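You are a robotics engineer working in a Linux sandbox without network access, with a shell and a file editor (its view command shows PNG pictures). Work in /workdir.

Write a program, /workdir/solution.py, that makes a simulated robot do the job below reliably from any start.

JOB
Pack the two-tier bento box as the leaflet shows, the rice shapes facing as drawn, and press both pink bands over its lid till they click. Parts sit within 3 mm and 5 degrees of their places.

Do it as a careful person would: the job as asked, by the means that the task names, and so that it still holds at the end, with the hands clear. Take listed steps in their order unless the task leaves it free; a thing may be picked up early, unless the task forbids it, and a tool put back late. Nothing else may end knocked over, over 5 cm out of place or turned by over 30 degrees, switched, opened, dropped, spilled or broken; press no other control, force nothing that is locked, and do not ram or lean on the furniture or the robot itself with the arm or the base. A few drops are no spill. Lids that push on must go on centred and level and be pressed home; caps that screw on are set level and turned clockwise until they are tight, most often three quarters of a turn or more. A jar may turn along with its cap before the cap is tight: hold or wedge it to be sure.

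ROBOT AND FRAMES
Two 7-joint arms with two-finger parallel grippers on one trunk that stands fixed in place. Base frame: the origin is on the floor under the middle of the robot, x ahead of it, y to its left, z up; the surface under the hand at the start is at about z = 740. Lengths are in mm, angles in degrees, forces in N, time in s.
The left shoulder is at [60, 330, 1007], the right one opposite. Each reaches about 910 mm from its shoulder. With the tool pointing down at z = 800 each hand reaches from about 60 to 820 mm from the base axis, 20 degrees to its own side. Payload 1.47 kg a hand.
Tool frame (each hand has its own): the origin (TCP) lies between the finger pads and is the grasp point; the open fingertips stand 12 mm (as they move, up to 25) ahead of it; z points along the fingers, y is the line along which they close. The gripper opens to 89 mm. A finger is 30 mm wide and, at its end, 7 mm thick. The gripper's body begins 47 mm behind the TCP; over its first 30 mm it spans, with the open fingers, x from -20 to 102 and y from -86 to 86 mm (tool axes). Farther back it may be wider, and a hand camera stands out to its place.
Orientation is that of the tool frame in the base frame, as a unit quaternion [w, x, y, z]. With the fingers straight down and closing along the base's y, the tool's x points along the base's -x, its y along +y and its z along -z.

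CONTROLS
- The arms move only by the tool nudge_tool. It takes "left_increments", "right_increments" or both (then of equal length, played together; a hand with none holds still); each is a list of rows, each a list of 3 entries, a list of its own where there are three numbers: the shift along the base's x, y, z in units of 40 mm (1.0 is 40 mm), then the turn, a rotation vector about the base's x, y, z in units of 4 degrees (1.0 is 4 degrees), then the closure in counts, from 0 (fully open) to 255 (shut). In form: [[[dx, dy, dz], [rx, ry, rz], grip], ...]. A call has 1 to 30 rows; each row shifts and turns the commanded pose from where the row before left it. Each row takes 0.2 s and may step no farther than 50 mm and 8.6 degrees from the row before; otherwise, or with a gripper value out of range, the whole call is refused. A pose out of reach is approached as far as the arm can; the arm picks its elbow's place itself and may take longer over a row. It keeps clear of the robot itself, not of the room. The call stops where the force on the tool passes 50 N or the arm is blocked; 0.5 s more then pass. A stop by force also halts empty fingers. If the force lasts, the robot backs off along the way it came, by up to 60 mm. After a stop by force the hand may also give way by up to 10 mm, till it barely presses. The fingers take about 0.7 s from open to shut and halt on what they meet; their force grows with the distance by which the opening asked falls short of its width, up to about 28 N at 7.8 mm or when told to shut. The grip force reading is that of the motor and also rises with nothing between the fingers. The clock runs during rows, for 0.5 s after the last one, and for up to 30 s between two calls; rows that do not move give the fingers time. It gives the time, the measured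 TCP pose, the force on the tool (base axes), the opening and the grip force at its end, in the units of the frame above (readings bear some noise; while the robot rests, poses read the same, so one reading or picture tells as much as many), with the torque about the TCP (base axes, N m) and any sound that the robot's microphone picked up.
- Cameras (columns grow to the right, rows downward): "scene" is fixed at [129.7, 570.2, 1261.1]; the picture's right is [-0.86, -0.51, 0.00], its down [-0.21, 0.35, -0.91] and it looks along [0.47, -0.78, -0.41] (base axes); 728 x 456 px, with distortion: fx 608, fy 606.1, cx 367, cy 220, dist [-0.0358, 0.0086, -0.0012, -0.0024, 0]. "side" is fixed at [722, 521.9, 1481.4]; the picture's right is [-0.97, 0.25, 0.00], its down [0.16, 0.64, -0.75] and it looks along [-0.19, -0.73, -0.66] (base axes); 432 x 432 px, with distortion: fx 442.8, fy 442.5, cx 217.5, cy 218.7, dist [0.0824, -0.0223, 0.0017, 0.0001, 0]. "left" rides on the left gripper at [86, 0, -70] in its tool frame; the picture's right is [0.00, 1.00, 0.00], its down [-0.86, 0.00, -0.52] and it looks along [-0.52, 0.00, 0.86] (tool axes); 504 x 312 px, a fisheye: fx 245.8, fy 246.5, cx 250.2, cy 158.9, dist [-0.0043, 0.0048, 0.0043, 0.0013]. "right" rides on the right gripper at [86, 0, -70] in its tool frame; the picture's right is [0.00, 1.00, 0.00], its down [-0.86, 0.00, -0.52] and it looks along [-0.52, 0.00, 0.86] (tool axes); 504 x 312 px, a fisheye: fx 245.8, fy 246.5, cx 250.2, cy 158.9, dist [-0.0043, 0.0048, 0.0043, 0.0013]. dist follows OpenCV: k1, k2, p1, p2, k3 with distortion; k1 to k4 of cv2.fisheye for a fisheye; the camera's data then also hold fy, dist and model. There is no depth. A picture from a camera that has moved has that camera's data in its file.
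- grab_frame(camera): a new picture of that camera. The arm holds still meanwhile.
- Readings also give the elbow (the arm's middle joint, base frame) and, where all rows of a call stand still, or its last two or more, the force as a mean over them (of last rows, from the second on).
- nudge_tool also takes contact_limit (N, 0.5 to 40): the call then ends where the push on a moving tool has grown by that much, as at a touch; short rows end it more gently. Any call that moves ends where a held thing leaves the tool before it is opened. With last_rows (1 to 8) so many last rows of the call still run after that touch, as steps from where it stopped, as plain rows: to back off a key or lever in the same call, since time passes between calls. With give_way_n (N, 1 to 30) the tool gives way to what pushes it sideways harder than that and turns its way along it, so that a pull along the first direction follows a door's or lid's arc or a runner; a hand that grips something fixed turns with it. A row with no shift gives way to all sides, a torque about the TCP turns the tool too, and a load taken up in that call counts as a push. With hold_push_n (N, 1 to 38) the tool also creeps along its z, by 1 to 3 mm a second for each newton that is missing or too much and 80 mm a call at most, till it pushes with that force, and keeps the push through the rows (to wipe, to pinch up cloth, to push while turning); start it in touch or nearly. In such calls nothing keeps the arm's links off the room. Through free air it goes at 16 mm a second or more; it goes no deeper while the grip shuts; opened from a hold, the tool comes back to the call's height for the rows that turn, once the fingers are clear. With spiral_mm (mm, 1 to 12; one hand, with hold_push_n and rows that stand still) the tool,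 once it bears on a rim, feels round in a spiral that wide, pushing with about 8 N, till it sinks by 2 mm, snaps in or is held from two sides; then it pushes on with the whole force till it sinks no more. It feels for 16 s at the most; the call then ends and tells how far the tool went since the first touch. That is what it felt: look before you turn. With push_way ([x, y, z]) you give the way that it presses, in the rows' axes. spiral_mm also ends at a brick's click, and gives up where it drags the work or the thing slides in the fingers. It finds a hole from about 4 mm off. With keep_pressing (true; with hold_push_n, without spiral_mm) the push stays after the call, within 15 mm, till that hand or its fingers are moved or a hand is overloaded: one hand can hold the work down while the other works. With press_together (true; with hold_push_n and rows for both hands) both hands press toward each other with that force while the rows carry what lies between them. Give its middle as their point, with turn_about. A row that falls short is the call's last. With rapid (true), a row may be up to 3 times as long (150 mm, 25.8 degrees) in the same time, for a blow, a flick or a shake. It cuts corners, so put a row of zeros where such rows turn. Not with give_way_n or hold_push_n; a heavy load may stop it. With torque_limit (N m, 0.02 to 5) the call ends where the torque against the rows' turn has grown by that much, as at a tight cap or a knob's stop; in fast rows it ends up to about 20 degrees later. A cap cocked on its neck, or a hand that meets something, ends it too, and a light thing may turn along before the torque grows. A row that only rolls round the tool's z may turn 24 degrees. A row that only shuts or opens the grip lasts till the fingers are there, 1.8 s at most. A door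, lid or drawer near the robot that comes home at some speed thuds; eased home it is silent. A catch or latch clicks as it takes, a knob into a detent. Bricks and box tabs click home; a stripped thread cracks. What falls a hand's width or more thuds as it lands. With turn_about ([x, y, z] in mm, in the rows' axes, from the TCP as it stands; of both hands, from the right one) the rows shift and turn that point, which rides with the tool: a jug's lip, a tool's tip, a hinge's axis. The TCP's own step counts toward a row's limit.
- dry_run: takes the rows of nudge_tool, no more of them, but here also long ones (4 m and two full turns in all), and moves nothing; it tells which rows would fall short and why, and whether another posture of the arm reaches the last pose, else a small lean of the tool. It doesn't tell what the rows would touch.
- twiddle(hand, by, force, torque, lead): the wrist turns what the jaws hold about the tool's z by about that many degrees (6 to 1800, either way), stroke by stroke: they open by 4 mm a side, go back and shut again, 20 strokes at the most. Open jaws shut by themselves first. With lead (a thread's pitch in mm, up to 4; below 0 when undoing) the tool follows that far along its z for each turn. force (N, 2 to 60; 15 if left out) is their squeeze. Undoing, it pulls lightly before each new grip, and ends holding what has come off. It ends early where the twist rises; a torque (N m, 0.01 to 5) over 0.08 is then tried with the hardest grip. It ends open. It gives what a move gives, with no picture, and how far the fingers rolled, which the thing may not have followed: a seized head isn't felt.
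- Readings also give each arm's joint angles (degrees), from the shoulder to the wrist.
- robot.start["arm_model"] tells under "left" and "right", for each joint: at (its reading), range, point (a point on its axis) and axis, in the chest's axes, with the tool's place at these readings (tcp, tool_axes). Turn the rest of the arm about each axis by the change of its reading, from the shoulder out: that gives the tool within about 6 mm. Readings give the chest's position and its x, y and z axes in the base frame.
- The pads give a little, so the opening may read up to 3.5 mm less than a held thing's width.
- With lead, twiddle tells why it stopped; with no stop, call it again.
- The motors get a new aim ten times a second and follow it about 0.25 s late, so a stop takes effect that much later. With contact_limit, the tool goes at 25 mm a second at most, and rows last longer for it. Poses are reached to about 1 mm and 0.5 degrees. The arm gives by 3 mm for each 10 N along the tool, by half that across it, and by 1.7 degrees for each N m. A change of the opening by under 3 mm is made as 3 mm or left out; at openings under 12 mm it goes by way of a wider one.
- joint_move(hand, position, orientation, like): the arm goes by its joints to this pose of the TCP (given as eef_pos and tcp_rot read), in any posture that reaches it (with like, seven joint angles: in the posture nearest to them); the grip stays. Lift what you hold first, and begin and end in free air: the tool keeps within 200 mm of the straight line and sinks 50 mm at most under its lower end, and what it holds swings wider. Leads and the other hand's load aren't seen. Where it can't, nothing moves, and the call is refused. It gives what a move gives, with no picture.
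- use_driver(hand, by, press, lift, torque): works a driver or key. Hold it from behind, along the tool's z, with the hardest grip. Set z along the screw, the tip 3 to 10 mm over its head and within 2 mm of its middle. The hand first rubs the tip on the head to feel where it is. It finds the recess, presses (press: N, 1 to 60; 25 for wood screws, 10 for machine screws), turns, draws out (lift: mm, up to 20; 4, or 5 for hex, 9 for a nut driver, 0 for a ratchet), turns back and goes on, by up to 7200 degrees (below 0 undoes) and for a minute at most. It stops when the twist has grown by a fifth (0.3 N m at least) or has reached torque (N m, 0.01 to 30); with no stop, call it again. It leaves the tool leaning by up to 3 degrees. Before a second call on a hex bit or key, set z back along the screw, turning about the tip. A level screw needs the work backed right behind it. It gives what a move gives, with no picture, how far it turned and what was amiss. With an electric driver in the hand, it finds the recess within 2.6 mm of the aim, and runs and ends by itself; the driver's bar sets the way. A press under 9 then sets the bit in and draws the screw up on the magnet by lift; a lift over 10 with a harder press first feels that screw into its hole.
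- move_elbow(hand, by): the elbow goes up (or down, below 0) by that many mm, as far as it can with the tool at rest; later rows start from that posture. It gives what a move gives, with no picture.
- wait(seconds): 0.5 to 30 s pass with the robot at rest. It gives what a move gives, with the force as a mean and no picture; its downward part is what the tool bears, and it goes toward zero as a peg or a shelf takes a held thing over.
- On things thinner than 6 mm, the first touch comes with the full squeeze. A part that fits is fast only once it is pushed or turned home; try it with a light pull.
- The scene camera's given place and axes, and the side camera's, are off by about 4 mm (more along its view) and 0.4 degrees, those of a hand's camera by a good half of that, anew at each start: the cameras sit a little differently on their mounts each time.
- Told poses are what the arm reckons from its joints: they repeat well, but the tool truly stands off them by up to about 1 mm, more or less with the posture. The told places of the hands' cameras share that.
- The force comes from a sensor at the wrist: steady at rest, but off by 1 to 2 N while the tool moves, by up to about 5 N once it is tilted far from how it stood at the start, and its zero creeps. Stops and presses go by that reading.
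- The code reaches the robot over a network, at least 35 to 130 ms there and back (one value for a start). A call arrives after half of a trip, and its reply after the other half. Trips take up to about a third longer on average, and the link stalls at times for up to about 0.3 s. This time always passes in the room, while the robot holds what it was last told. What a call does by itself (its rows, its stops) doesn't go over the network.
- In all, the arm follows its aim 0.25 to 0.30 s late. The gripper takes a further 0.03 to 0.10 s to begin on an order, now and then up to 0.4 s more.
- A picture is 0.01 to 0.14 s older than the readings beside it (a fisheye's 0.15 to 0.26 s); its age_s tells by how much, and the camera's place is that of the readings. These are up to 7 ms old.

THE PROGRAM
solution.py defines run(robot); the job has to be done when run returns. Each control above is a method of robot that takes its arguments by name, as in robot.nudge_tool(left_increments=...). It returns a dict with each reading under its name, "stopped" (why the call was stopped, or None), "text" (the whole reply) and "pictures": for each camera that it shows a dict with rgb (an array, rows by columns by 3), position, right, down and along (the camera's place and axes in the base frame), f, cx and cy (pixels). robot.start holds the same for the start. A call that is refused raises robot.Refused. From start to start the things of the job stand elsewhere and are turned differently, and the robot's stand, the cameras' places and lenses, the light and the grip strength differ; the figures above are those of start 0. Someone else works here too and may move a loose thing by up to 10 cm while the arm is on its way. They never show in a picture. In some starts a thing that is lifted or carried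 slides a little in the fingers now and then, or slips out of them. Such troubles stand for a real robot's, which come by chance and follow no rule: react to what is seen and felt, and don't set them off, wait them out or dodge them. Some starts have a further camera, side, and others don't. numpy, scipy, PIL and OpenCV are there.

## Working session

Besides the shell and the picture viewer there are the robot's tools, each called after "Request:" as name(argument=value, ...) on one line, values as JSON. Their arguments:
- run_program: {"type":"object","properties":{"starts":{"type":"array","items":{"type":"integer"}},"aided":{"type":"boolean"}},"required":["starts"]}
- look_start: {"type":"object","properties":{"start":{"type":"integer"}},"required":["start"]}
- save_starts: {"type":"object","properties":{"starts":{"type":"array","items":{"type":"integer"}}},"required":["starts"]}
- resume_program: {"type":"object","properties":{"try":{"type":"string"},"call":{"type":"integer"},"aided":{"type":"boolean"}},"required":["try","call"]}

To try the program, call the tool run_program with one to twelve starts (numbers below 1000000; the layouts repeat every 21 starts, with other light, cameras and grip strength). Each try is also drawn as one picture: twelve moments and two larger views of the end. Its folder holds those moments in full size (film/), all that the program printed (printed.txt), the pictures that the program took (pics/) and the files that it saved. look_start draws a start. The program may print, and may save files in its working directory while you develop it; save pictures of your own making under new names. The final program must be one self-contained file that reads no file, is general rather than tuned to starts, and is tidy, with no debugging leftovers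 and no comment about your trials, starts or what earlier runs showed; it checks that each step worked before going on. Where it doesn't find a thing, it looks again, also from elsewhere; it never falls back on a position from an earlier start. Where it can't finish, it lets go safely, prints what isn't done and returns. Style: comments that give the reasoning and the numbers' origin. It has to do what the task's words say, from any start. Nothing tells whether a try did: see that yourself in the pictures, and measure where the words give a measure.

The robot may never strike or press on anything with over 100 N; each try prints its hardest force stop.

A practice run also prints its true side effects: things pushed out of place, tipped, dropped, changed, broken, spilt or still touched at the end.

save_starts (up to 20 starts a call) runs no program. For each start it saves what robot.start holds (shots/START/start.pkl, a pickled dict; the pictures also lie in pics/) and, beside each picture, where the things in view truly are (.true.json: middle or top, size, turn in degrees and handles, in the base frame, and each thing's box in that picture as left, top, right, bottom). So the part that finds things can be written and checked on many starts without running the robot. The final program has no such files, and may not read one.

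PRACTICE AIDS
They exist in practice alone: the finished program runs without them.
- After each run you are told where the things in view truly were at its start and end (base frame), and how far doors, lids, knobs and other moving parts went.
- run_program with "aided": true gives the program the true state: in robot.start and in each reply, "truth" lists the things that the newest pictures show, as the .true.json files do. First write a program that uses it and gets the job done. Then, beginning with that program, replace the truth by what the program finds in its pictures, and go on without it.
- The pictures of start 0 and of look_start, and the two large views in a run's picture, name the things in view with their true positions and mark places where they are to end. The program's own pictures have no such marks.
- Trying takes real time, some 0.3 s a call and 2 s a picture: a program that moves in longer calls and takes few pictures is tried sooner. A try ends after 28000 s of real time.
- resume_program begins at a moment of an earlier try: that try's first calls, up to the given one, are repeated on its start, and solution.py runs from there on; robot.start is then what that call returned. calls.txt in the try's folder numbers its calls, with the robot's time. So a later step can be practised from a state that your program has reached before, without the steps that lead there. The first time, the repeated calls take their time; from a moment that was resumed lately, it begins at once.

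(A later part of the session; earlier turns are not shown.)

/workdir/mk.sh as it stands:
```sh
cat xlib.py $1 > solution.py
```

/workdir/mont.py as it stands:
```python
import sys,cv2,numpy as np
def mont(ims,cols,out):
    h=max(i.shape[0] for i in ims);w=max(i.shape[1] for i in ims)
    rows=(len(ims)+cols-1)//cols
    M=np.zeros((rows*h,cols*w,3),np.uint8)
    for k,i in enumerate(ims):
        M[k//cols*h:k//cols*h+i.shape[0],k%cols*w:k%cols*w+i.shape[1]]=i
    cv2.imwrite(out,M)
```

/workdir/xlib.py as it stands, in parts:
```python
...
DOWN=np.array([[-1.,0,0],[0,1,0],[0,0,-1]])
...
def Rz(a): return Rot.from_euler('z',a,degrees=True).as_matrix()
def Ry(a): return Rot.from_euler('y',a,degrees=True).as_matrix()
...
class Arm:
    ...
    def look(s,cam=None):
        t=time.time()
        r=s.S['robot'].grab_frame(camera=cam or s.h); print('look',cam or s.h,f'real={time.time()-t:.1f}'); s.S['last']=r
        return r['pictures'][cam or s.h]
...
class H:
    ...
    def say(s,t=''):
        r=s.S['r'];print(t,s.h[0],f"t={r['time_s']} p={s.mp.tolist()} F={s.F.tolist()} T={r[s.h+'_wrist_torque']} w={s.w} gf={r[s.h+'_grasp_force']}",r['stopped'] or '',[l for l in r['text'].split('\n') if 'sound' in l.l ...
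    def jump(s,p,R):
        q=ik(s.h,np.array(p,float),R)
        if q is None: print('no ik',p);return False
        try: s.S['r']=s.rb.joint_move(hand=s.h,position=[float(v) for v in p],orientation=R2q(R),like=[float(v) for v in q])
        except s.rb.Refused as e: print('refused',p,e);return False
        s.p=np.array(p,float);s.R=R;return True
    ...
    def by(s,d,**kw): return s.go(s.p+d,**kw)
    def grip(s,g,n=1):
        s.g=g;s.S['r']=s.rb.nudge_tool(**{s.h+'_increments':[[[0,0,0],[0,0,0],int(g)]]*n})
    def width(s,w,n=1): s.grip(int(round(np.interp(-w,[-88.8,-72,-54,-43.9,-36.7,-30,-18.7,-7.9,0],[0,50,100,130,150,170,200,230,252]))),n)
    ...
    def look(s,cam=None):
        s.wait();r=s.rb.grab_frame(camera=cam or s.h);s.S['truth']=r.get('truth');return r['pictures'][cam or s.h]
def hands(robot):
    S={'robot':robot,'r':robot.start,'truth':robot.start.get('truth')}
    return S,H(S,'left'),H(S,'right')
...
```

View /workdir/v/a.png

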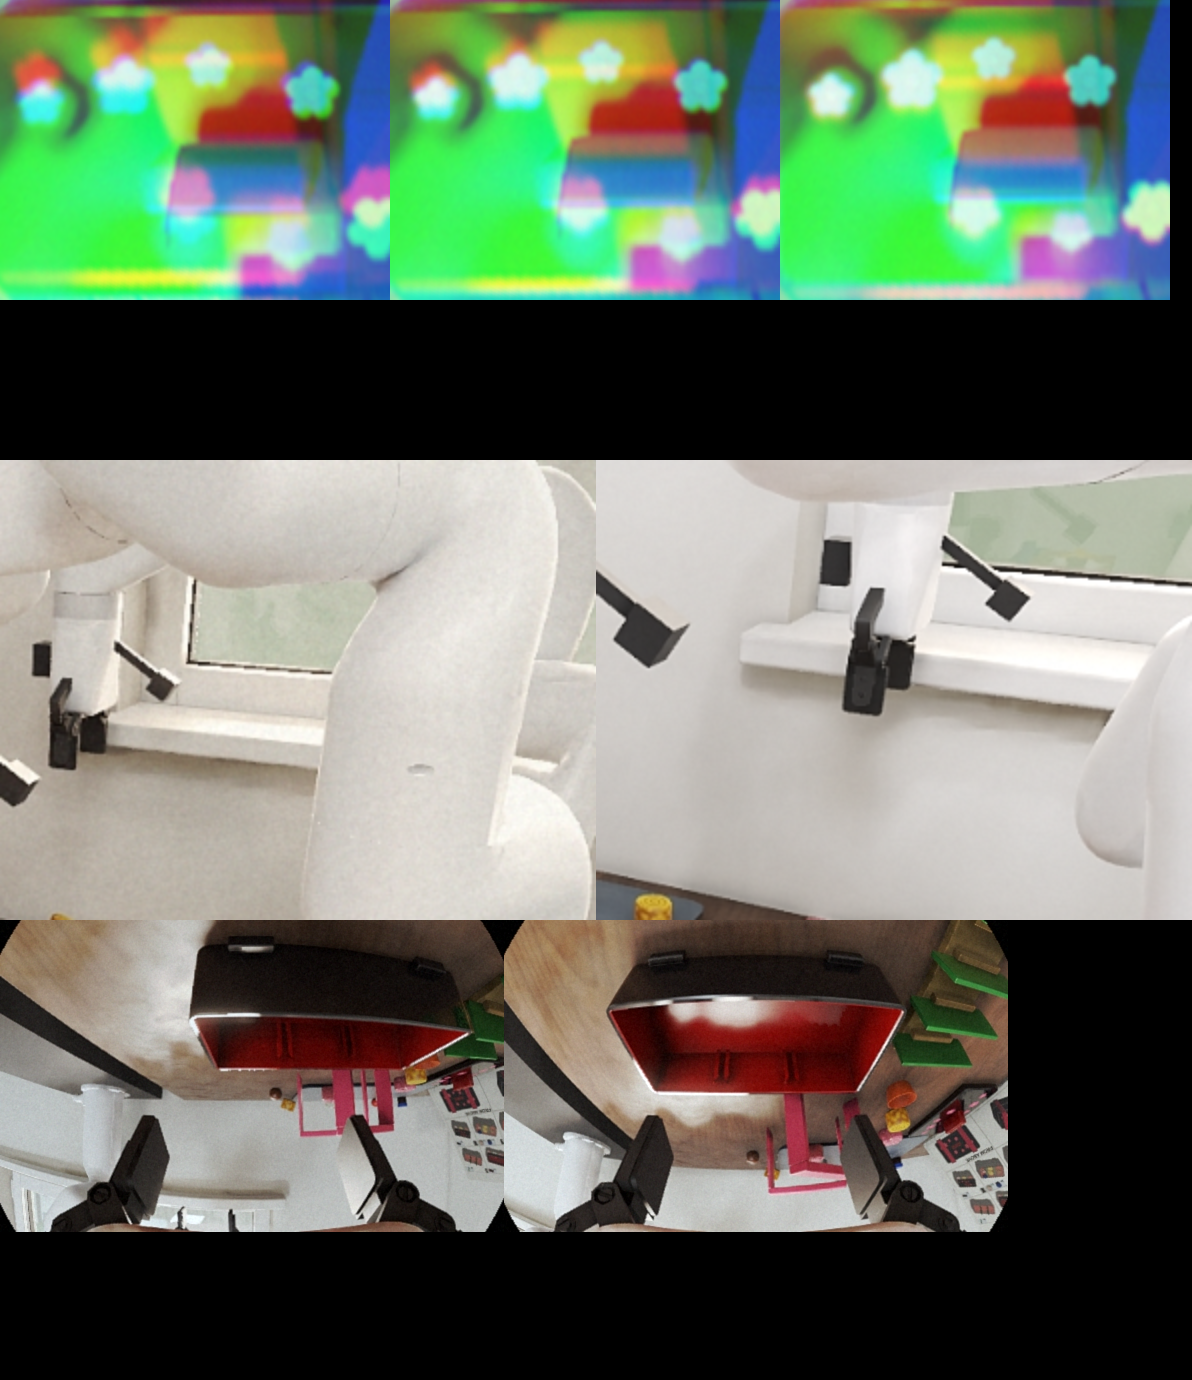

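```bash
cd /workdir; cat > e14.py <<'E'
def run(robot):
    S,l,r=hands(robot);r.g=255
    r.width(30);r.by([0,0,20]);r.grip(255);r.look()
    for lim in(3,8,16,35):
        r.by([0,0,-22],step=3,contact_limit=lim);r.say(str(lim))
        t=S['r']['text'];print([k for k in t.split('\n') if not k.startswith(('left','right','chest','time'))])
    r.by([0,0,100]);r.look();r.grip(0);r.look()
    for p,y,t in(([500,-150,1000],270,60),([700,-150,1000],250,60),([330,-150,1100],290,50)):
        r.jump(p,Rz(y)@Ry(-t)@DOWN);r.look()
    r.jump([430,-100,1130],Rz(90)@Ry(-80)@DOWN)
    for y,w in((0,88),(90,88),(90,30),(180,30),(45,30)):
        l.jump([430,170,1030],Rz(y+180)@DOWN);l.width(w);r.look()
    r.jump([430,-200,1230],Rz(90)@Ry(-85)@DOWN);r.look();r.look('scene');r.look('side');print(S['r']['left_joint angles'],S['r']['right_joint angles'])
E
sh mk.sh e14.py
```

```text
(no output)
```

Request:
resume_program(try="018_start12", call=183)

```text
start 12: the program ran to its end; ended at 281 s after 51 calls; force stops 0; side effects: none; picture: runs/019_start12/film.png
truly, at the start (base frame, mm): bento box middle [464.0, 36.0, 762.0], turned -180.0 degrees; upper bento tier middle [789.0, 164.0, 766.0], turned 175.0 degrees; bento lid middle [801.0, -148.0, 760.0], turned -91.0 degrees; green divider middle [620.0, 145.0, 764.0], turned -90.0 degrees; green divider middle [620.0, 105.0, 764.0], turned -90.0 degrees; green divider middle [620.0, 65.0, 764.0], turned -90.0 degrees; green divider middle [620.0, 25.0, 764.0], turned -90.0 degrees; heart onigiri middle [561.0, -265.0, 762.0], turned -113.0 degrees; heart onigiri middle [707.0, -218.0, 753.0], turned 57.0 degrees; triangle onigiri middle [605.0, -377.0, 762.0], turned 109.0 degrees; orange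 food cup middle [641.0, -74.0, 750.0], turned 65.0 degrees; omelette roll middle [678.0, -147.0, 753.0], turned -118.0 degrees; orange food cup middle [652.0, -454.0, 755.0], turned -92.0 degrees; omelette roll middle [506.0, -441.0, 758.0], turned -163.0 degrees; cherry tomato middle [744.0, -416.0, 761.0], turned -71.0 degrees; meatball middle [460.0, -312.0, 752.0], turned 158.0 degrees
truly, at the end (base frame, mm): bento box middle [464.0, 37.0, 762.0], turned -179.0 degrees; upper bento tier middle [464.0, 38.0, 804.0], turned -179.0 degrees; bento lid middle [464.0, 38.0, 843.0], turned -179.0 degrees; green divider middle [620.0, 145.0, 764.0], turned -90.0 degrees; green divider middle [620.0, 105.0, 764.0], turned -90.0 degrees; green divider middle [620.0, 65.0, 764.0], turned -90.0 degrees; green divider middle [620.0, 25.0, 764.0], turned -90.0 degrees; heart onigiri middle [561.0, -265.0, 762.0], turned -113.0 degrees; heart onigiri middle [707.0, -218.0, 753.0], turned 57.0 degrees; triangle onigiri middle [605.0, -377.0, 762.0], turned 109.0 degrees; orange food cup middle [318.0, -252.0, 750.0], turned 79.0 degrees; omelette roll middle [678.0, -147.0, 753.0], turned -118.0 degrees; orange food cup middle [652.0, -454.0, 755.0], turned -92.0 degrees; omelette roll middle [506.0, -441.0, 758.0], turned -163.0 degrees; cherry tomato middle [744.0, -416.0, 761.0], turned -71.0 degrees; meatball middle [460.0, -312.0, 752.0], turned 158.0 degrees
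3 r t=227.1 p=[519.7, 37.2, 874.3] F=[0.1, 0.0, 0.7] T=[0.04, 0.02, 0.01] w=0.0 gf=22.7 stopped in row 6 (right hand): the force on the tool changed by as much as was asked; the commanded pose now lies on the row's line, as far along as the tool got 
['stops so far: 2', "stopped in row 6 (right hand): the force on the tool changed by as much as was asked; the commanded pose now lies on the row's line, as far along as the tool got"]
8 r t=228.4 p=[520.0, 37.0, 874.4] F=[0.0, -0.1, 0.9] T=[0.05, 0.02, 0.0] w=0.0 gf=22.3 stopped in row 4 (right hand): the force on the tool changed by as much as was asked; the commanded pose now lies on the row's line, as far along as the tool got 
['stops so far: 2', "stopped in row 4 (right hand): the force on the tool changed by as much as was asked; the commanded pose now lies on the row's line, as far along as the tool got"]
16 r t=230.3 p=[522.8, 37.7, 875.0] F=[-0.4, -0.2, 2.1] T=[-0.04, -0.01, -0.01] w=0.0 gf=22.6 stopped in row 6 (right hand): the force on the tool changed by as much as was asked; the commanded pose now lies on the row's line, as far along as the tool got 
['stops so far: 2', "stopped in row 6 (right hand): the force on the tool changed by as much as was asked; the commanded pose now lies on the row's line, as far along as the tool got"]
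35 r t=232.5 p=[529.3, 37.7, 874.0] F=[-1.0, -6.4, 29.7] T=[-0.36, 0.11, 0.02] w=0.0 gf=22.5  
['stops so far: 2']
no ik [700, -150, 1000]
[26.3, -14.6, -2.7, 121.8, -0.5, 72.8, 68.8] [-14.9, -16.2, -4.9, 123.2, 77.8, 106.7, 70.7]
```

```bash
cd /workdir; ls; cat xlib.py; cat e14.py; ls runs/019*/ runs/019*/pics
```

```text
cal.py
cam.py
dv.py
e1.py
e10.py
e11.py
e12.py
e13.py
e14.py
e2.py
e3.py
e4.py
e5.py
e6.py
e7.py
e8.py
e9.py
fcal.pkl
fcal.py
fcal2.py
leaf.py
mk.sh
mm.py
mont.py
pics
runs
shots
solution.py
start0
t.py
tr.py
v
xlib.py
import numpy as np, time, pickle
from scipy.spatial.transform import Rotation as Rot
DOWN=np.array([[-1.,0,0],[0,1,0],[0,0,-1]])
def q2R(q): return Rot.from_quat([q[1],q[2],q[3],q[0]]).as_matrix()
def R2q(R):
    q=Rot.from_matrix(R).as_quat(); return [float(q[3]),float(q[0]),float(q[1]),float(q[2])]
def Rz(a): return Rot.from_euler('z',a,degrees=True).as_matrix()
def Ry(a): return Rot.from_euler('y',a,degrees=True).as_matrix()
def Rx(a): return Rot.from_euler('x',a,degrees=True).as_matrix()
class Arm:
    def __init__(s,S,h): s.S=S;s.h=h;s.grip=0
    @property
    def p(s): return np.array(s.S['r'][s.h+'_eef_pos'],float)
    @property
    def R(s): return q2R(s.S['r'][s.h+'_tcp_rot'])
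    @property
    def F(s): return np.array(s.S['r'][s.h+'_wrist_force'],float)
    @property
    def w(s): return s.S['r'][s.h+'_grip_width']
    def rows(s,p,R,step=40,rstep=8,grip=None):
        d=np.asarray(p,float)-s.p; rv=Rot.from_matrix(R@s.R.T).as_rotvec(degrees=True)
        n=int(max(1,np.ceil(np.linalg.norm(d)/step),np.ceil(np.linalg.norm(rv)/rstep)))
        return [[list(map(float,d/n/40)),list(map(float,rv/n/4)),int(s.grip)] for _ in range(n)]
    def play(s,rows,**kw):
        for i in range(0,len(rows),30):
            t=time.time()
            r=s.S['robot'].nudge_tool(**{s.h+'_increments':rows[i:i+30]},**kw); s.S['r']=r
            print(f"{s.h} t={r['time_s']} p={s.p} rv={np.round(Rot.from_matrix(s.R@DOWN.T).as_rotvec(degrees=True),1)} F={s.F} w={s.w} gf={r[s.h+'_grasp_force']} stop={r['stopped']} q={r[s.h+'_joint angles']} real={time.time()-t:.1f}")
            if r['stopped']: print(r['text'][:600]);break
        return r
    def go(s,p,R=None,step=40,grip=None,rstep=8,**kw):
        if grip is not None: s.grip=grip
        return s.play(s.rows(p,s.R if R is None else R,step,rstep),**kw)
    def setgrip(s,g,n=1):
        s.grip=g; return s.play([[[0,0,0],[0,0,0],int(g)]]*n)
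    def look(s,cam=None):
        t=time.time()
        r=s.S['robot'].grab_frame(camera=cam or s.h); print('look',cam or s.h,f'real={time.time()-t:.1f}'); s.S['last']=r
        return r['pictures'][cam or s.h]
def setup(robot):
    S={'robot':robot,'r':robot.start}
    return S,Arm(S,'left'),Arm(S,'right')
def viewpose(t,d,yaw=0,tilt=0,off=8):
    Rt=Rz(yaw)@Ry(-tilt)@DOWN
    a=np.radians(31-off); dirc=-np.sin(a)*Rt[:,0]+np.cos(a)*Rt[:,2]
    c=np.asarray(t,float)-dirc*d
    return c-86*Rt[:,0]+70*Rt[:,2],Rt
def jm(A,p,R,like=None):
    kw={} if like is None else {'like':like}
    try:
        r=A.S['robot'].joint_move(hand=A.h,position=[float(v) for v in p],orientation=R2q(R),**kw); A.S['r']=r
        print('jm',A.h,r['time_s'],A.p,r[A.h+'_joint angles'],r['stopped'])
    except Exception as e: print('jm refused',e)

SH={'left':np.array([60.,330,1007]),'right':np.array([60.,-330,1007])}
UPPER=np.array([52.5,0,293.]);FORE=np.array([-77.5,0,342.5]);HAND=np.array([-76.,0,246.8])
FLIP=np.diag([-1.,-1,1])
def rzs(a):
    c,s=np.cos(a),np.sin(a);o=np.zeros_like(c);return np.stack([c,-s,o,s,c,o,o,o,o+1],-1).reshape(np.shape(a)+(3,3))
def rys(a):
    c,s=np.cos(a),np.sin(a);o=np.zeros_like(c);return np.stack([c,o,s,o,o+1,o,-s,o,c],-1).reshape(np.shape(a)+(3,3))
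def sgn(h): return np.array([-1,1,-1,1,-1,1,-1.]) if h=='left' else np.ones(7)
def fk(h,q):
    q=np.radians(np.asarray(q,float)*sgn(h))
    R3=rzs(q[0])@rys(q[1])@rzs(q[2]);e=SH[h]+R3@UPPER
    R4=R3@rys(q[3]);w=e+R4@FORE;R6=R4@rzs(q[4])@rys(q[5])
    return w+R6@HAND,R6@rzs(q[6])@FLIP,e,w
def ik(h,p,R,near=None):
    q7=np.radians(np.tile(np.arange(-165,165.1,1.5),2));br=np.repeat([1,-1],len(q7)//2)
    R6=R@FLIP@rzs(-q7);D=p-R6@HAND-SH[h];d2=(D*D).sum(1)
    a,b=np.linalg.norm(UPPER),np.linalg.norm(FORE)
    c=(d2-a*a-b*b)/(2*a*b);ok=np.abs(c)<1
    q4=np.arctan2(52.5,293)+np.arctan2(77.5,342.5)+np.arccos(np.clip(c,-1,1))
    D4=rys(-q4)@UPPER+FORE;D6=np.einsum('nji,nj->ni',R6,D)
    m=np.hypot(D6[:,0],D6[:,2]);k=D4[:,2]/m;ok&=np.abs(k)<=1.0005
    q6=np.arctan2(-D6[:,0],D6[:,2])+br*np.arccos(np.clip(k,-1,1));q6=(q6+np.pi*.6)%(2*np.pi)-np.pi*.6
    R5=R6@rys(-q6);D5=np.einsum('nji,nj->ni',R5,D)
    q5=np.arctan2(-D5[:,1]*np.sign(D4[:,0]),D5[:,0]*np.sign(D4[:,0]))
    R3=R5@rzs(-q5)@rys(-q4);s=np.where(R3[:,2,0]*0+np.einsum('ni,ni->n',R3[:,:2,2],D[:,:2])>=0,1,-1)
    q2=s*np.arccos(np.clip(R3[:,2,2],-1,1));q1=np.arctan2(s*R3[:,1,2],s*R3[:,0,2]);q3=np.arctan2(s*R3[:,2,1],-s*R3[:,2,0])
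    Q=np.degrees(np.stack([q1,q2,q3,q4,q5,q6,q7],1));E=SH[h]+R3@UPPER
    ok&=(np.abs(Q[:,[0,2,4]])<165).all(1)&(np.abs(Q[:,1])<110)&(Q[:,3]<170)&(Q[:,5]>-85)&(Q[:,5]<165)
    if not ok.any(): return None
    n=np.cross(D,[0,0,1.]);n/=np.linalg.norm(n,axis=1)[:,None]
    side=np.einsum('ni,ni->n',E-SH[h],n)
    cost=np.abs(side)+(1300-E[:,2])*.5+np.maximum(np.abs(Q[:,6])-145,0)*4+(E[:,1]<-450)*1e3
    cost[~ok]=1e9;i=np.argmin(cost)
    return Q[i]*sgn(h)
def jgo(A,p,R):
    q=ik(A.h,np.asarray(p,float),R)
    if q is None: print('NO IK',p); return False
    print('ik',np.round(q,1)); jm(A,p,R,[float(v) for v in q]); return True
class H:
    def __init__(s,S,h): s.S=S;s.h=h;s.g=0;s.rb=S['robot'];s.p=s.mp;s.R=s.mR
    mp=property(lambda s:np.array(s.S['r'][s.h+'_eef_pos'],float))
    mR=property(lambda s:q2R(s.S['r'][s.h+'_tcp_rot']))
    F=property(lambda s:np.array(s.S['r'][s.h+'_wrist_force'],float))
    w=property(lambda s:s.S['r'][s.h+'_grip_width'])
    def say(s,t=''):
        r=s.S['r'];print(t,s.h[0],f"t={r['time_s']} p={s.mp.tolist()} F={s.F.tolist()} T={r[s.h+'_wrist_torque']} w={s.w} gf={r[s.h+'_grasp_force']}",r['stopped'] or '',[l for l in r['text'].split('\n') if 'sound' in l.lower() or 'click' in l.lower() or 'thud' in l.lower()] or '')
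    def jump(s,p,R):
        q=ik(s.h,np.array(p,float),R)
        if q is None: print('no ik',p);return False
        try: s.S['r']=s.rb.joint_move(hand=s.h,position=[float(v) for v in p],orientation=R2q(R),like=[float(v) for v in q])
        except s.rb.Refused as e: print('refused',p,e);return False
        s.p=np.array(p,float);s.R=R;return True
    def go(s,p,R=None,step=40,still=0,**kw):
        R=s.R if R is None else R
        d=np.asarray(p,float)-s.p; rv=Rot.from_matrix(R@s.R.T).as_rotvec(degrees=True)
        n=int(max(1,np.ceil(np.linalg.norm(d)/step),np.ceil(np.linalg.norm(rv)/8)))
        rows=[[list(map(float,d/n/40)),list(map(float,rv/n/4)),int(s.g)] for _ in range(n)]+[[[0,0,0],[0,0,0],int(s.g)]]*still
        p0=s.p;s.p=np.array(p,float);s.R=R
        for i in range(0,len(rows),30):
            s.S['r']=r=s.rb.nudge_tool(**{s.h+'_increments':rows[i:i+30]},**kw)
            if r['stopped']:
                u=d/max(np.linalg.norm(d),1e-9);s.p=p0+u*((s.mp-p0)@u);break
        return r['stopped']
    def by(s,d,**kw): return s.go(s.p+d,**kw)
    def grip(s,g,n=1):
        s.g=g;s.S['r']=s.rb.nudge_tool(**{s.h+'_increments':[[[0,0,0],[0,0,0],int(g)]]*n})
    def width(s,w,n=1): s.grip(int(round(np.interp(-w,[-88.8,-72,-54,-43.9,-36.7,-30,-18.7,-7.9,0],[0,50,100,130,150,170,200,230,252]))),n)
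    def wait(s,t=.5): s.S['r']=s.rb.wait(seconds=t)
    def look(s,cam=None):
        s.wait();r=s.rb.grab_frame(camera=cam or s.h);s.S['truth']=r.get('truth');return r['pictures'][cam or s.h]
def hands(robot):
    S={'robot':robot,'r':robot.start,'truth':robot.start.get('truth')}
    return S,H(S,'left'),H(S,'right')
def tru(S,name): return sorted([t for t in S['truth'] if name in t['name']],key=lambda t:t['centre'][1])
def show(S,name): print('  ',[(t['centre'],t['yaw'],t['tilt'],t['foot_top_z']) for t in tru(S,name)])
def run(robot):
    S,l,r=hands(robot);r.g=255
    r.width(30);r.by([0,0,20]);r.grip(255);r.look()
    for lim in(3,8,16,35):
        r.by([0,0,-22],step=3,contact_limit=lim);r.say(str(lim))
        t=S['r']['text'];print([k for k in t.split('\n') if not k.startswith(('left','right','chest','time'))])
    r.by([0,0,100]);r.look();r.grip(0);r.look()
    for p,y,t in(([500,-150,1000],270,60),([700,-150,1000],250,60),([330,-150,1100],290,50)):
        r.jump(p,Rz(y)@Ry(-t)@DOWN);r.look()
    r.jump([430,-100,1130],Rz(90)@Ry(-80)@DOWN)
    for y,w in((0,88),(90,88),(90,30),(180,30),(45,30)):
        l.jump([430,170,1030],Rz(y+180)@DOWN);l.width(w);r.look()
    r.jump([430,-200,1230],Rz(90)@Ry(-85)@DOWN);r.look();r.look('scene');r.look('side');print(S['r']['left_joint angles'],S['r']['right_joint angles'])
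runs/019_start12/:
calls.txt
film
film.png
pics
printed.txt
solution.py

runs/019_start12/pics:
223_right.json
223_right.png
231_right.json
231_right.png
234_right.json
234_right.png
237_right.json
237_right.png
239_right.json
239_right.png
242_right.json
242_right.png
248_right.json
248_right.png
252_right.json
252_right.png
256_right.json
256_right.png
261_right.json
261_right.png
265_right.json
265_right.png
268_right.json
268_right.png
270_scene.json
270_scene.png
272_side.json
272_side.png
```

```bash
cd /workdir; cat runs/019_start12/printed.txt | cut -c1-600; cat mm.py; python mm.py 019 0 4 2 1.5; cat e13.py
```

```text
3 r t=227.1 p=[519.7, 37.2, 874.3] F=[0.1, 0.0, 0.7] T=[0.04, 0.02, 0.01] w=0.0 gf=22.7 stopped in row 6 (right hand): the force on the tool changed by as much as was asked; the commanded pose now lies on the row's line, as far along as the tool got 
['stops so far: 2', "stopped in row 6 (right hand): the force on the tool changed by as much as was asked; the commanded pose now lies on the row's line, as far along as the tool got"]
8 r t=228.4 p=[520.0, 37.0, 874.4] F=[0.0, -0.1, 0.9] T=[0.05, 0.02, 0.0] w=0.0 gf=22.3 stopped in row 4 (right hand): the force on the tool changed by as much as was asked; the commanded pose now lies on the row's line, as far along as the tool got 
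['stops so far: 2', "stopped in row 4 (right hand): the force on the tool changed by as much as was asked; the commanded pose now lies on the row's line, as far along as the tool got"]
16 r t=230.3 p=[522.8, 37.7, 875.0] F=[-0.4, -0.2, 2.1] T=[-0.04, -0.01, -0.01] w=0.0 gf=22.6 stopped in row 6 (right hand): the force on the tool changed by as much as was asked; the commanded pose now lies on the row's line, as far along as the tool got 
['stops so far: 2', "stopped in row 6 (right hand): the force on the tool changed by as much as was asked; the commanded pose now lies on the row's line, as far along as the tool got"]
35 r t=232.5 p=[529.3, 37.7, 874.0] F=[-1.0, -6.4, 29.7] T=[-0.36, 0.11, 0.02] w=0.0 gf=22.5  
['stops so far: 2']
no ik [700, -150, 1000]
[26.3, -14.6, -2.7, 121.8, -0.5, 72.8, 68.8] [-14.9, -16.2, -4.9, 123.2, 77.8, 106.7, 70.7]
import sys,glob,cv2
from mont import mont
# mm.py rundir from to cols scale
d=glob.glob(f'runs/{sys.argv[1]}*')[0];fs=[f for f in sorted(glob.glob(d+'/pics/*.png')) if '/000_' not in f]
a,b,c=[int(v) for v in sys.argv[2:5]];k=float(sys.argv[5]) if len(sys.argv)>5 else 1
ims=[]
for f in fs[a:b]:
    i=cv2.resize(cv2.imread(f),None,fx=k,fy=k,interpolation=cv2.INTER_CUBIC if k>=1 else cv2.INTER_AREA);cv2.putText(i,f.split('/')[-1][:5],(2,14),0,.5,(0,255,255),1);ims.append(i)
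print(len(fs));mont(ims,c,'v/a.png')
14
def tipz(w): return np.sqrt(55**2-(w/2-8.93)**2)-29.94
def run(robot):
    S,l,r=hands(robot)
    for (x,y),a,bx,e in(((545,-75),-33,519,0),((534.6,-180.2),18.4,409,2)):
        r.jump([x,y,960],Rz(180+a)@DOWN);r.width(36);r.go([x,y,836-7+24.5]);r.grip(255);r.say('grip');r.by([0,0,120]);r.look()
        r.go([bx+e,37+e,973],Rz(270)@DOWN);r.go([bx+e,37+e,955]);r.look();r.go([bx+e,37+e,880],step=5,contact_limit=4);r.say('a');r.look()
        r.go([bx+e,37+e,850],step=3,contact_limit=4);r.say('b');r.look();print([k for k in S['r'] if 'left' not in k and 'right' not in k])
        for lim in(10,20,35):
            r.by([0,0,-12],step=2,contact_limit=lim);r.say(str(lim));print(S['r']['text'].split('\n')[:2],S['r'].get('sound'),S['r'].get('sounds'))
            if 'click' in S['r']['text']: print(S['r']['text'][-300:]);break
        r.by([0,0,3],step=1,contact_limit=3);r.say('pull')
        r.width(30);r.by([0,0,100]);r.look();show(S,'bento')
    R=Rz(270)@Ry(33)@DOWN;r.jump([380,-285,930],R);r.say('j');print(S['r']['right_joint angles'],S['r']['right_elbow']);r.go([380,-285,800],step=15,contact_limit=5);r.say('x');print(S['r']['right_joint angles'],S['r']['right_elbow'])
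    r.go([380,-285,950]);r.jump([605,-377,920],Rz(109)@DOWN);r.say('j');print(S['r']['right_joint angles']);r.go([605,-377,800],step=15,contact_limit=5);r.say('x');print(S['r']['right_joint angles'],S['r']['right_elbow']);r.by([0,0,100])
```

View /workdir/v/a.png

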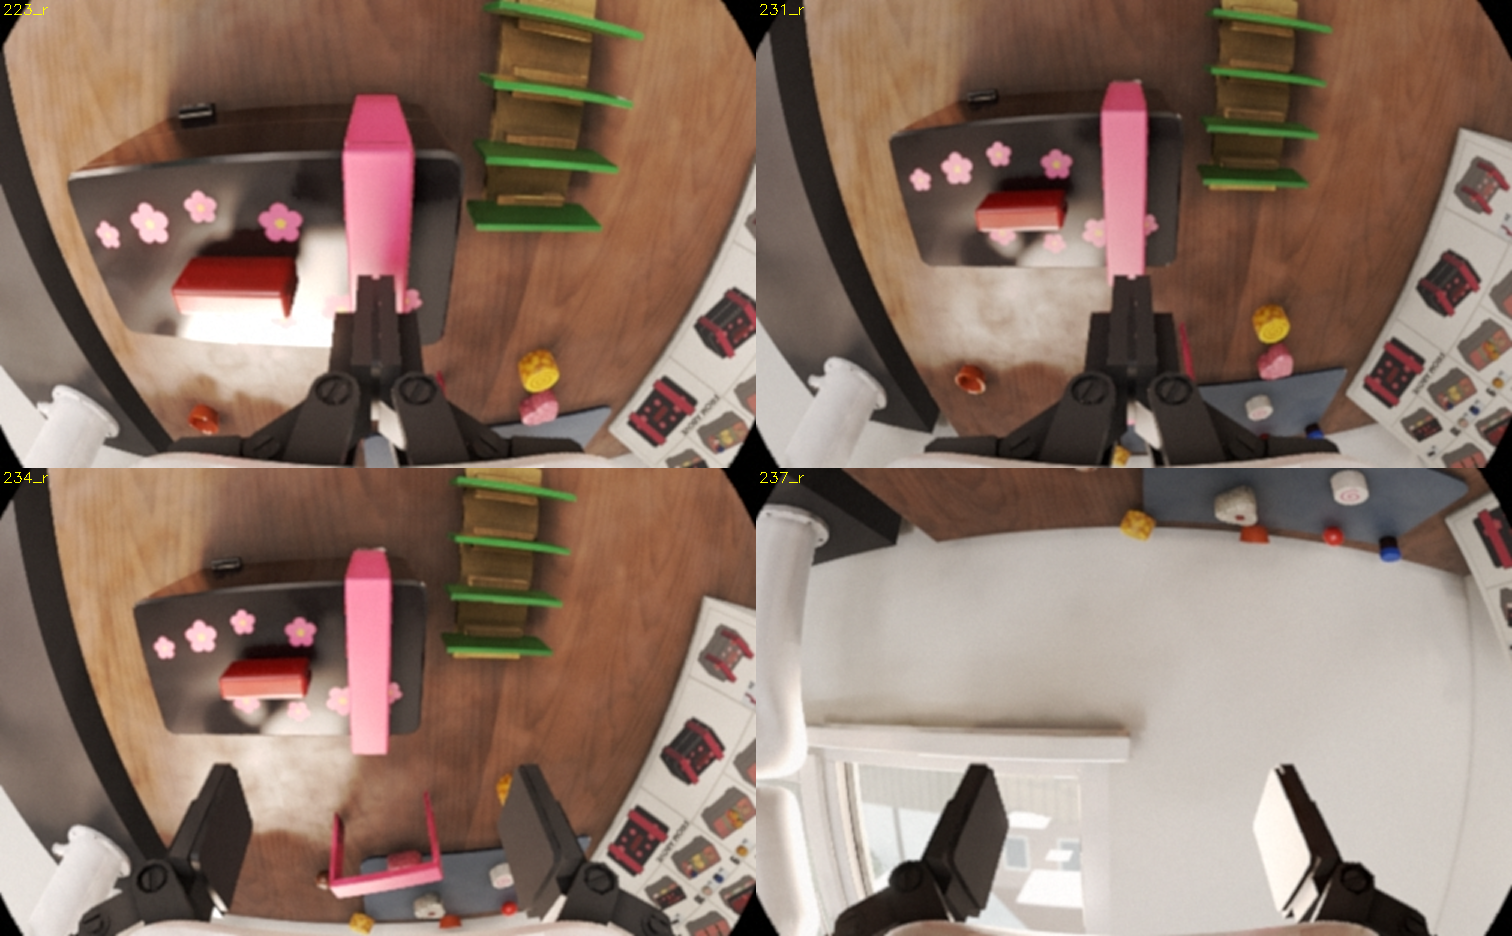

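```bash
cd /workdir; python mm.py 019 5 12 3 1.25; cat runs/019_start12/calls.txt | tail -60 | cut -c1-150 | head -22; cat dv.py cam.py
```

```text
14
175 211.1 s nudge_tool
176 211.9 s nudge_tool
177 213.0 s wait
178 213.1 s grab_frame
179 216.7 s nudge_tool
180 217.8 s wait
181 217.9 s grab_frame
182 220.0 s nudge_tool
183 221.0 s wait
184 222.1 s nudge_tool
185 222.9 s nudge_tool
186 224.1 s nudge_tool
187 225.2 s wait
188 225.3 s grab_frame
189 227.1 s nudge_tool
190 228.4 s nudge_tool
191 230.3 s nudge_tool
192 232.5 s nudge_tool
193 233.7 s nudge_tool
194 234.8 s wait
195 234.9 s grab_frame
196 236.3 s nudge_tool
from fcal2 import *
from mont import mont
L,_=pickle.load(open('fcal.pkl','rb'))
def calib(cs): return fit(cs[0],np.mean([c['rgb'].astype(float).mean(2) for c in cs],0),L)[0]
def fix(c,x):
    d=dict(c);R=axes(c);d['position']=c['position']+x[:3]@R
    d['right'],d['down'],d['along']=Rot.from_rotvec(np.radians(x[3:6])).as_matrix()@R;return d
def loadrun(n,h,cal=None):
    d=glob.glob(f'runs/{n}*')[0];fs=sorted(glob.glob(d+f'/pics/*{h}.png'));cs=[loadpic(f) for f in fs]
    x=calib([cs[i] for i in cal] if cal else cs);return [fix(c,x) for c in cs],x
def grid(im,x0,y0,k,step=10,sy=-1):
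    im=np.ascontiguousarray(im)
    for v in np.arange(np.ceil(x0/step)*step,x0+im.shape[1]/k,step):
        u=int(round((v-x0)*k));im[::4,u:u+1]=(0,255,255);cv2.putText(im,str(int(v)),(u+2,10),0,.35,(255,255,0),1)
    for v in np.arange(-2000,2000,step):
        u=int(round((v-y0)*k*sy))
        if 0<=u<im.shape[0]: im[u,::4]=(0,255,255);cv2.putText(im,str(int(v)),(2,u-2),0,.35,(255,255,0),1)
    return im
def gam(i,g=.6,top=200): return (255*np.clip(i/top,0,1)**g).astype(np.uint8)
import numpy as np, cv2, json
def loadpic(p):
    d=json.load(open(p[:-4]+'.json')); d={k:(np.array(v,float) if isinstance(v,list) else v) for k,v in d.items()}
    d['rgb']=cv2.imread(p)[:,:,::-1].copy(); return d
def axes(c):
    R=np.array([c['right'],c['down'],c['along']],float)
    u,s,vt=np.linalg.svd(R); return u@vt
def proj(c,P):
    P=np.asarray(P,float); sh=P.shape[:-1]
    Q=(P.reshape(-1,3)-c['position'])@axes(c).T
    k=c['dist']
    if c['model']=='fisheye':
        r=np.hypot(Q[:,0],Q[:,1]); th=np.arctan2(r,Q[:,2]); t2=th*th
        td=th*(1+t2*(k[0]+t2*(k[1]+t2*(k[2]+t2*k[3])))); s=td/np.maximum(r,1e-9)
        x=Q[:,0]*s;y=Q[:,1]*s
    else:
        a=Q[:,0]/Q[:,2];b=Q[:,1]/Q[:,2];r2=a*a+b*b;g=1+r2*(k[0]+r2*(k[1]+r2*k[4]))
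        x=a*g+2*k[2]*a*b+k[3]*(r2+2*a*a);y=b*g+k[2]*(r2+2*b*b)+2*k[3]*a*b
    return np.stack([c['f']*x+c['cx'],c['fy']*y+c['cy']],-1).reshape(sh+(2,))
def ray(c,uv):
    uv=np.asarray(uv,float); sh=uv.shape[:-1]; uv=uv.reshape(-1,2)
    x=(uv[:,0]-c['cx'])/c['f'];y=(uv[:,1]-c['cy'])/c['fy'];k=c['dist']
    if c['model']=='fisheye':
        td=np.hypot(x,y);th=td.copy()
        for _ in range(8):
            t2=th*th; th=td/(1+t2*(k[0]+t2*(k[1]+t2*(k[2]+t2*k[3]))))
        s=np.sin(th)/np.maximum(td,1e-9); Q=np.stack([x*s,y*s,np.cos(th)],-1)
    else:
        a,b=x.copy(),y.copy()
        for _ in range(8):
            r2=a*a+b*b;g=1+r2*(k[0]+r2*(k[1]+r2*k[4]))
            a,b=(x-2*k[2]*a*b-k[3]*(r2+2*a*a))/g,(y-k[2]*(r2+2*b*b)-2*k[3]*a*b)/g
        Q=np.stack([a,b,np.ones_like(a)],-1);Q/=np.linalg.norm(Q,axis=1,keepdims=True)
    return (Q@axes(c)).reshape(sh+(3,))
def onz(c,uv,z):
    d=ray(c,uv); t=(z-c['position'][2])/d[...,2]; return c['position']+d*t[...,None]
def tri(obs):
    A=np.zeros((3,3));b=np.zeros(3)
    for c,uv in obs:
        d=ray(c,uv);M=np.eye(3)-np.outer(d,d);A+=M;b+=M@c['position']
    return np.linalg.solve(A,b)
def plane(c,o,u,v,nu,nv):
    g=np.mgrid[0:nv,0:nu].astype(float)
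    P=np.asarray(o)+g[1][...,None]*np.asarray(u)+g[0][...,None]*np.asarray(v)
    m=proj(c,P).astype(np.float32)
    return cv2.remap(c['rgb'],m[...,0],m[...,1],cv2.INTER_CUBIC)
```

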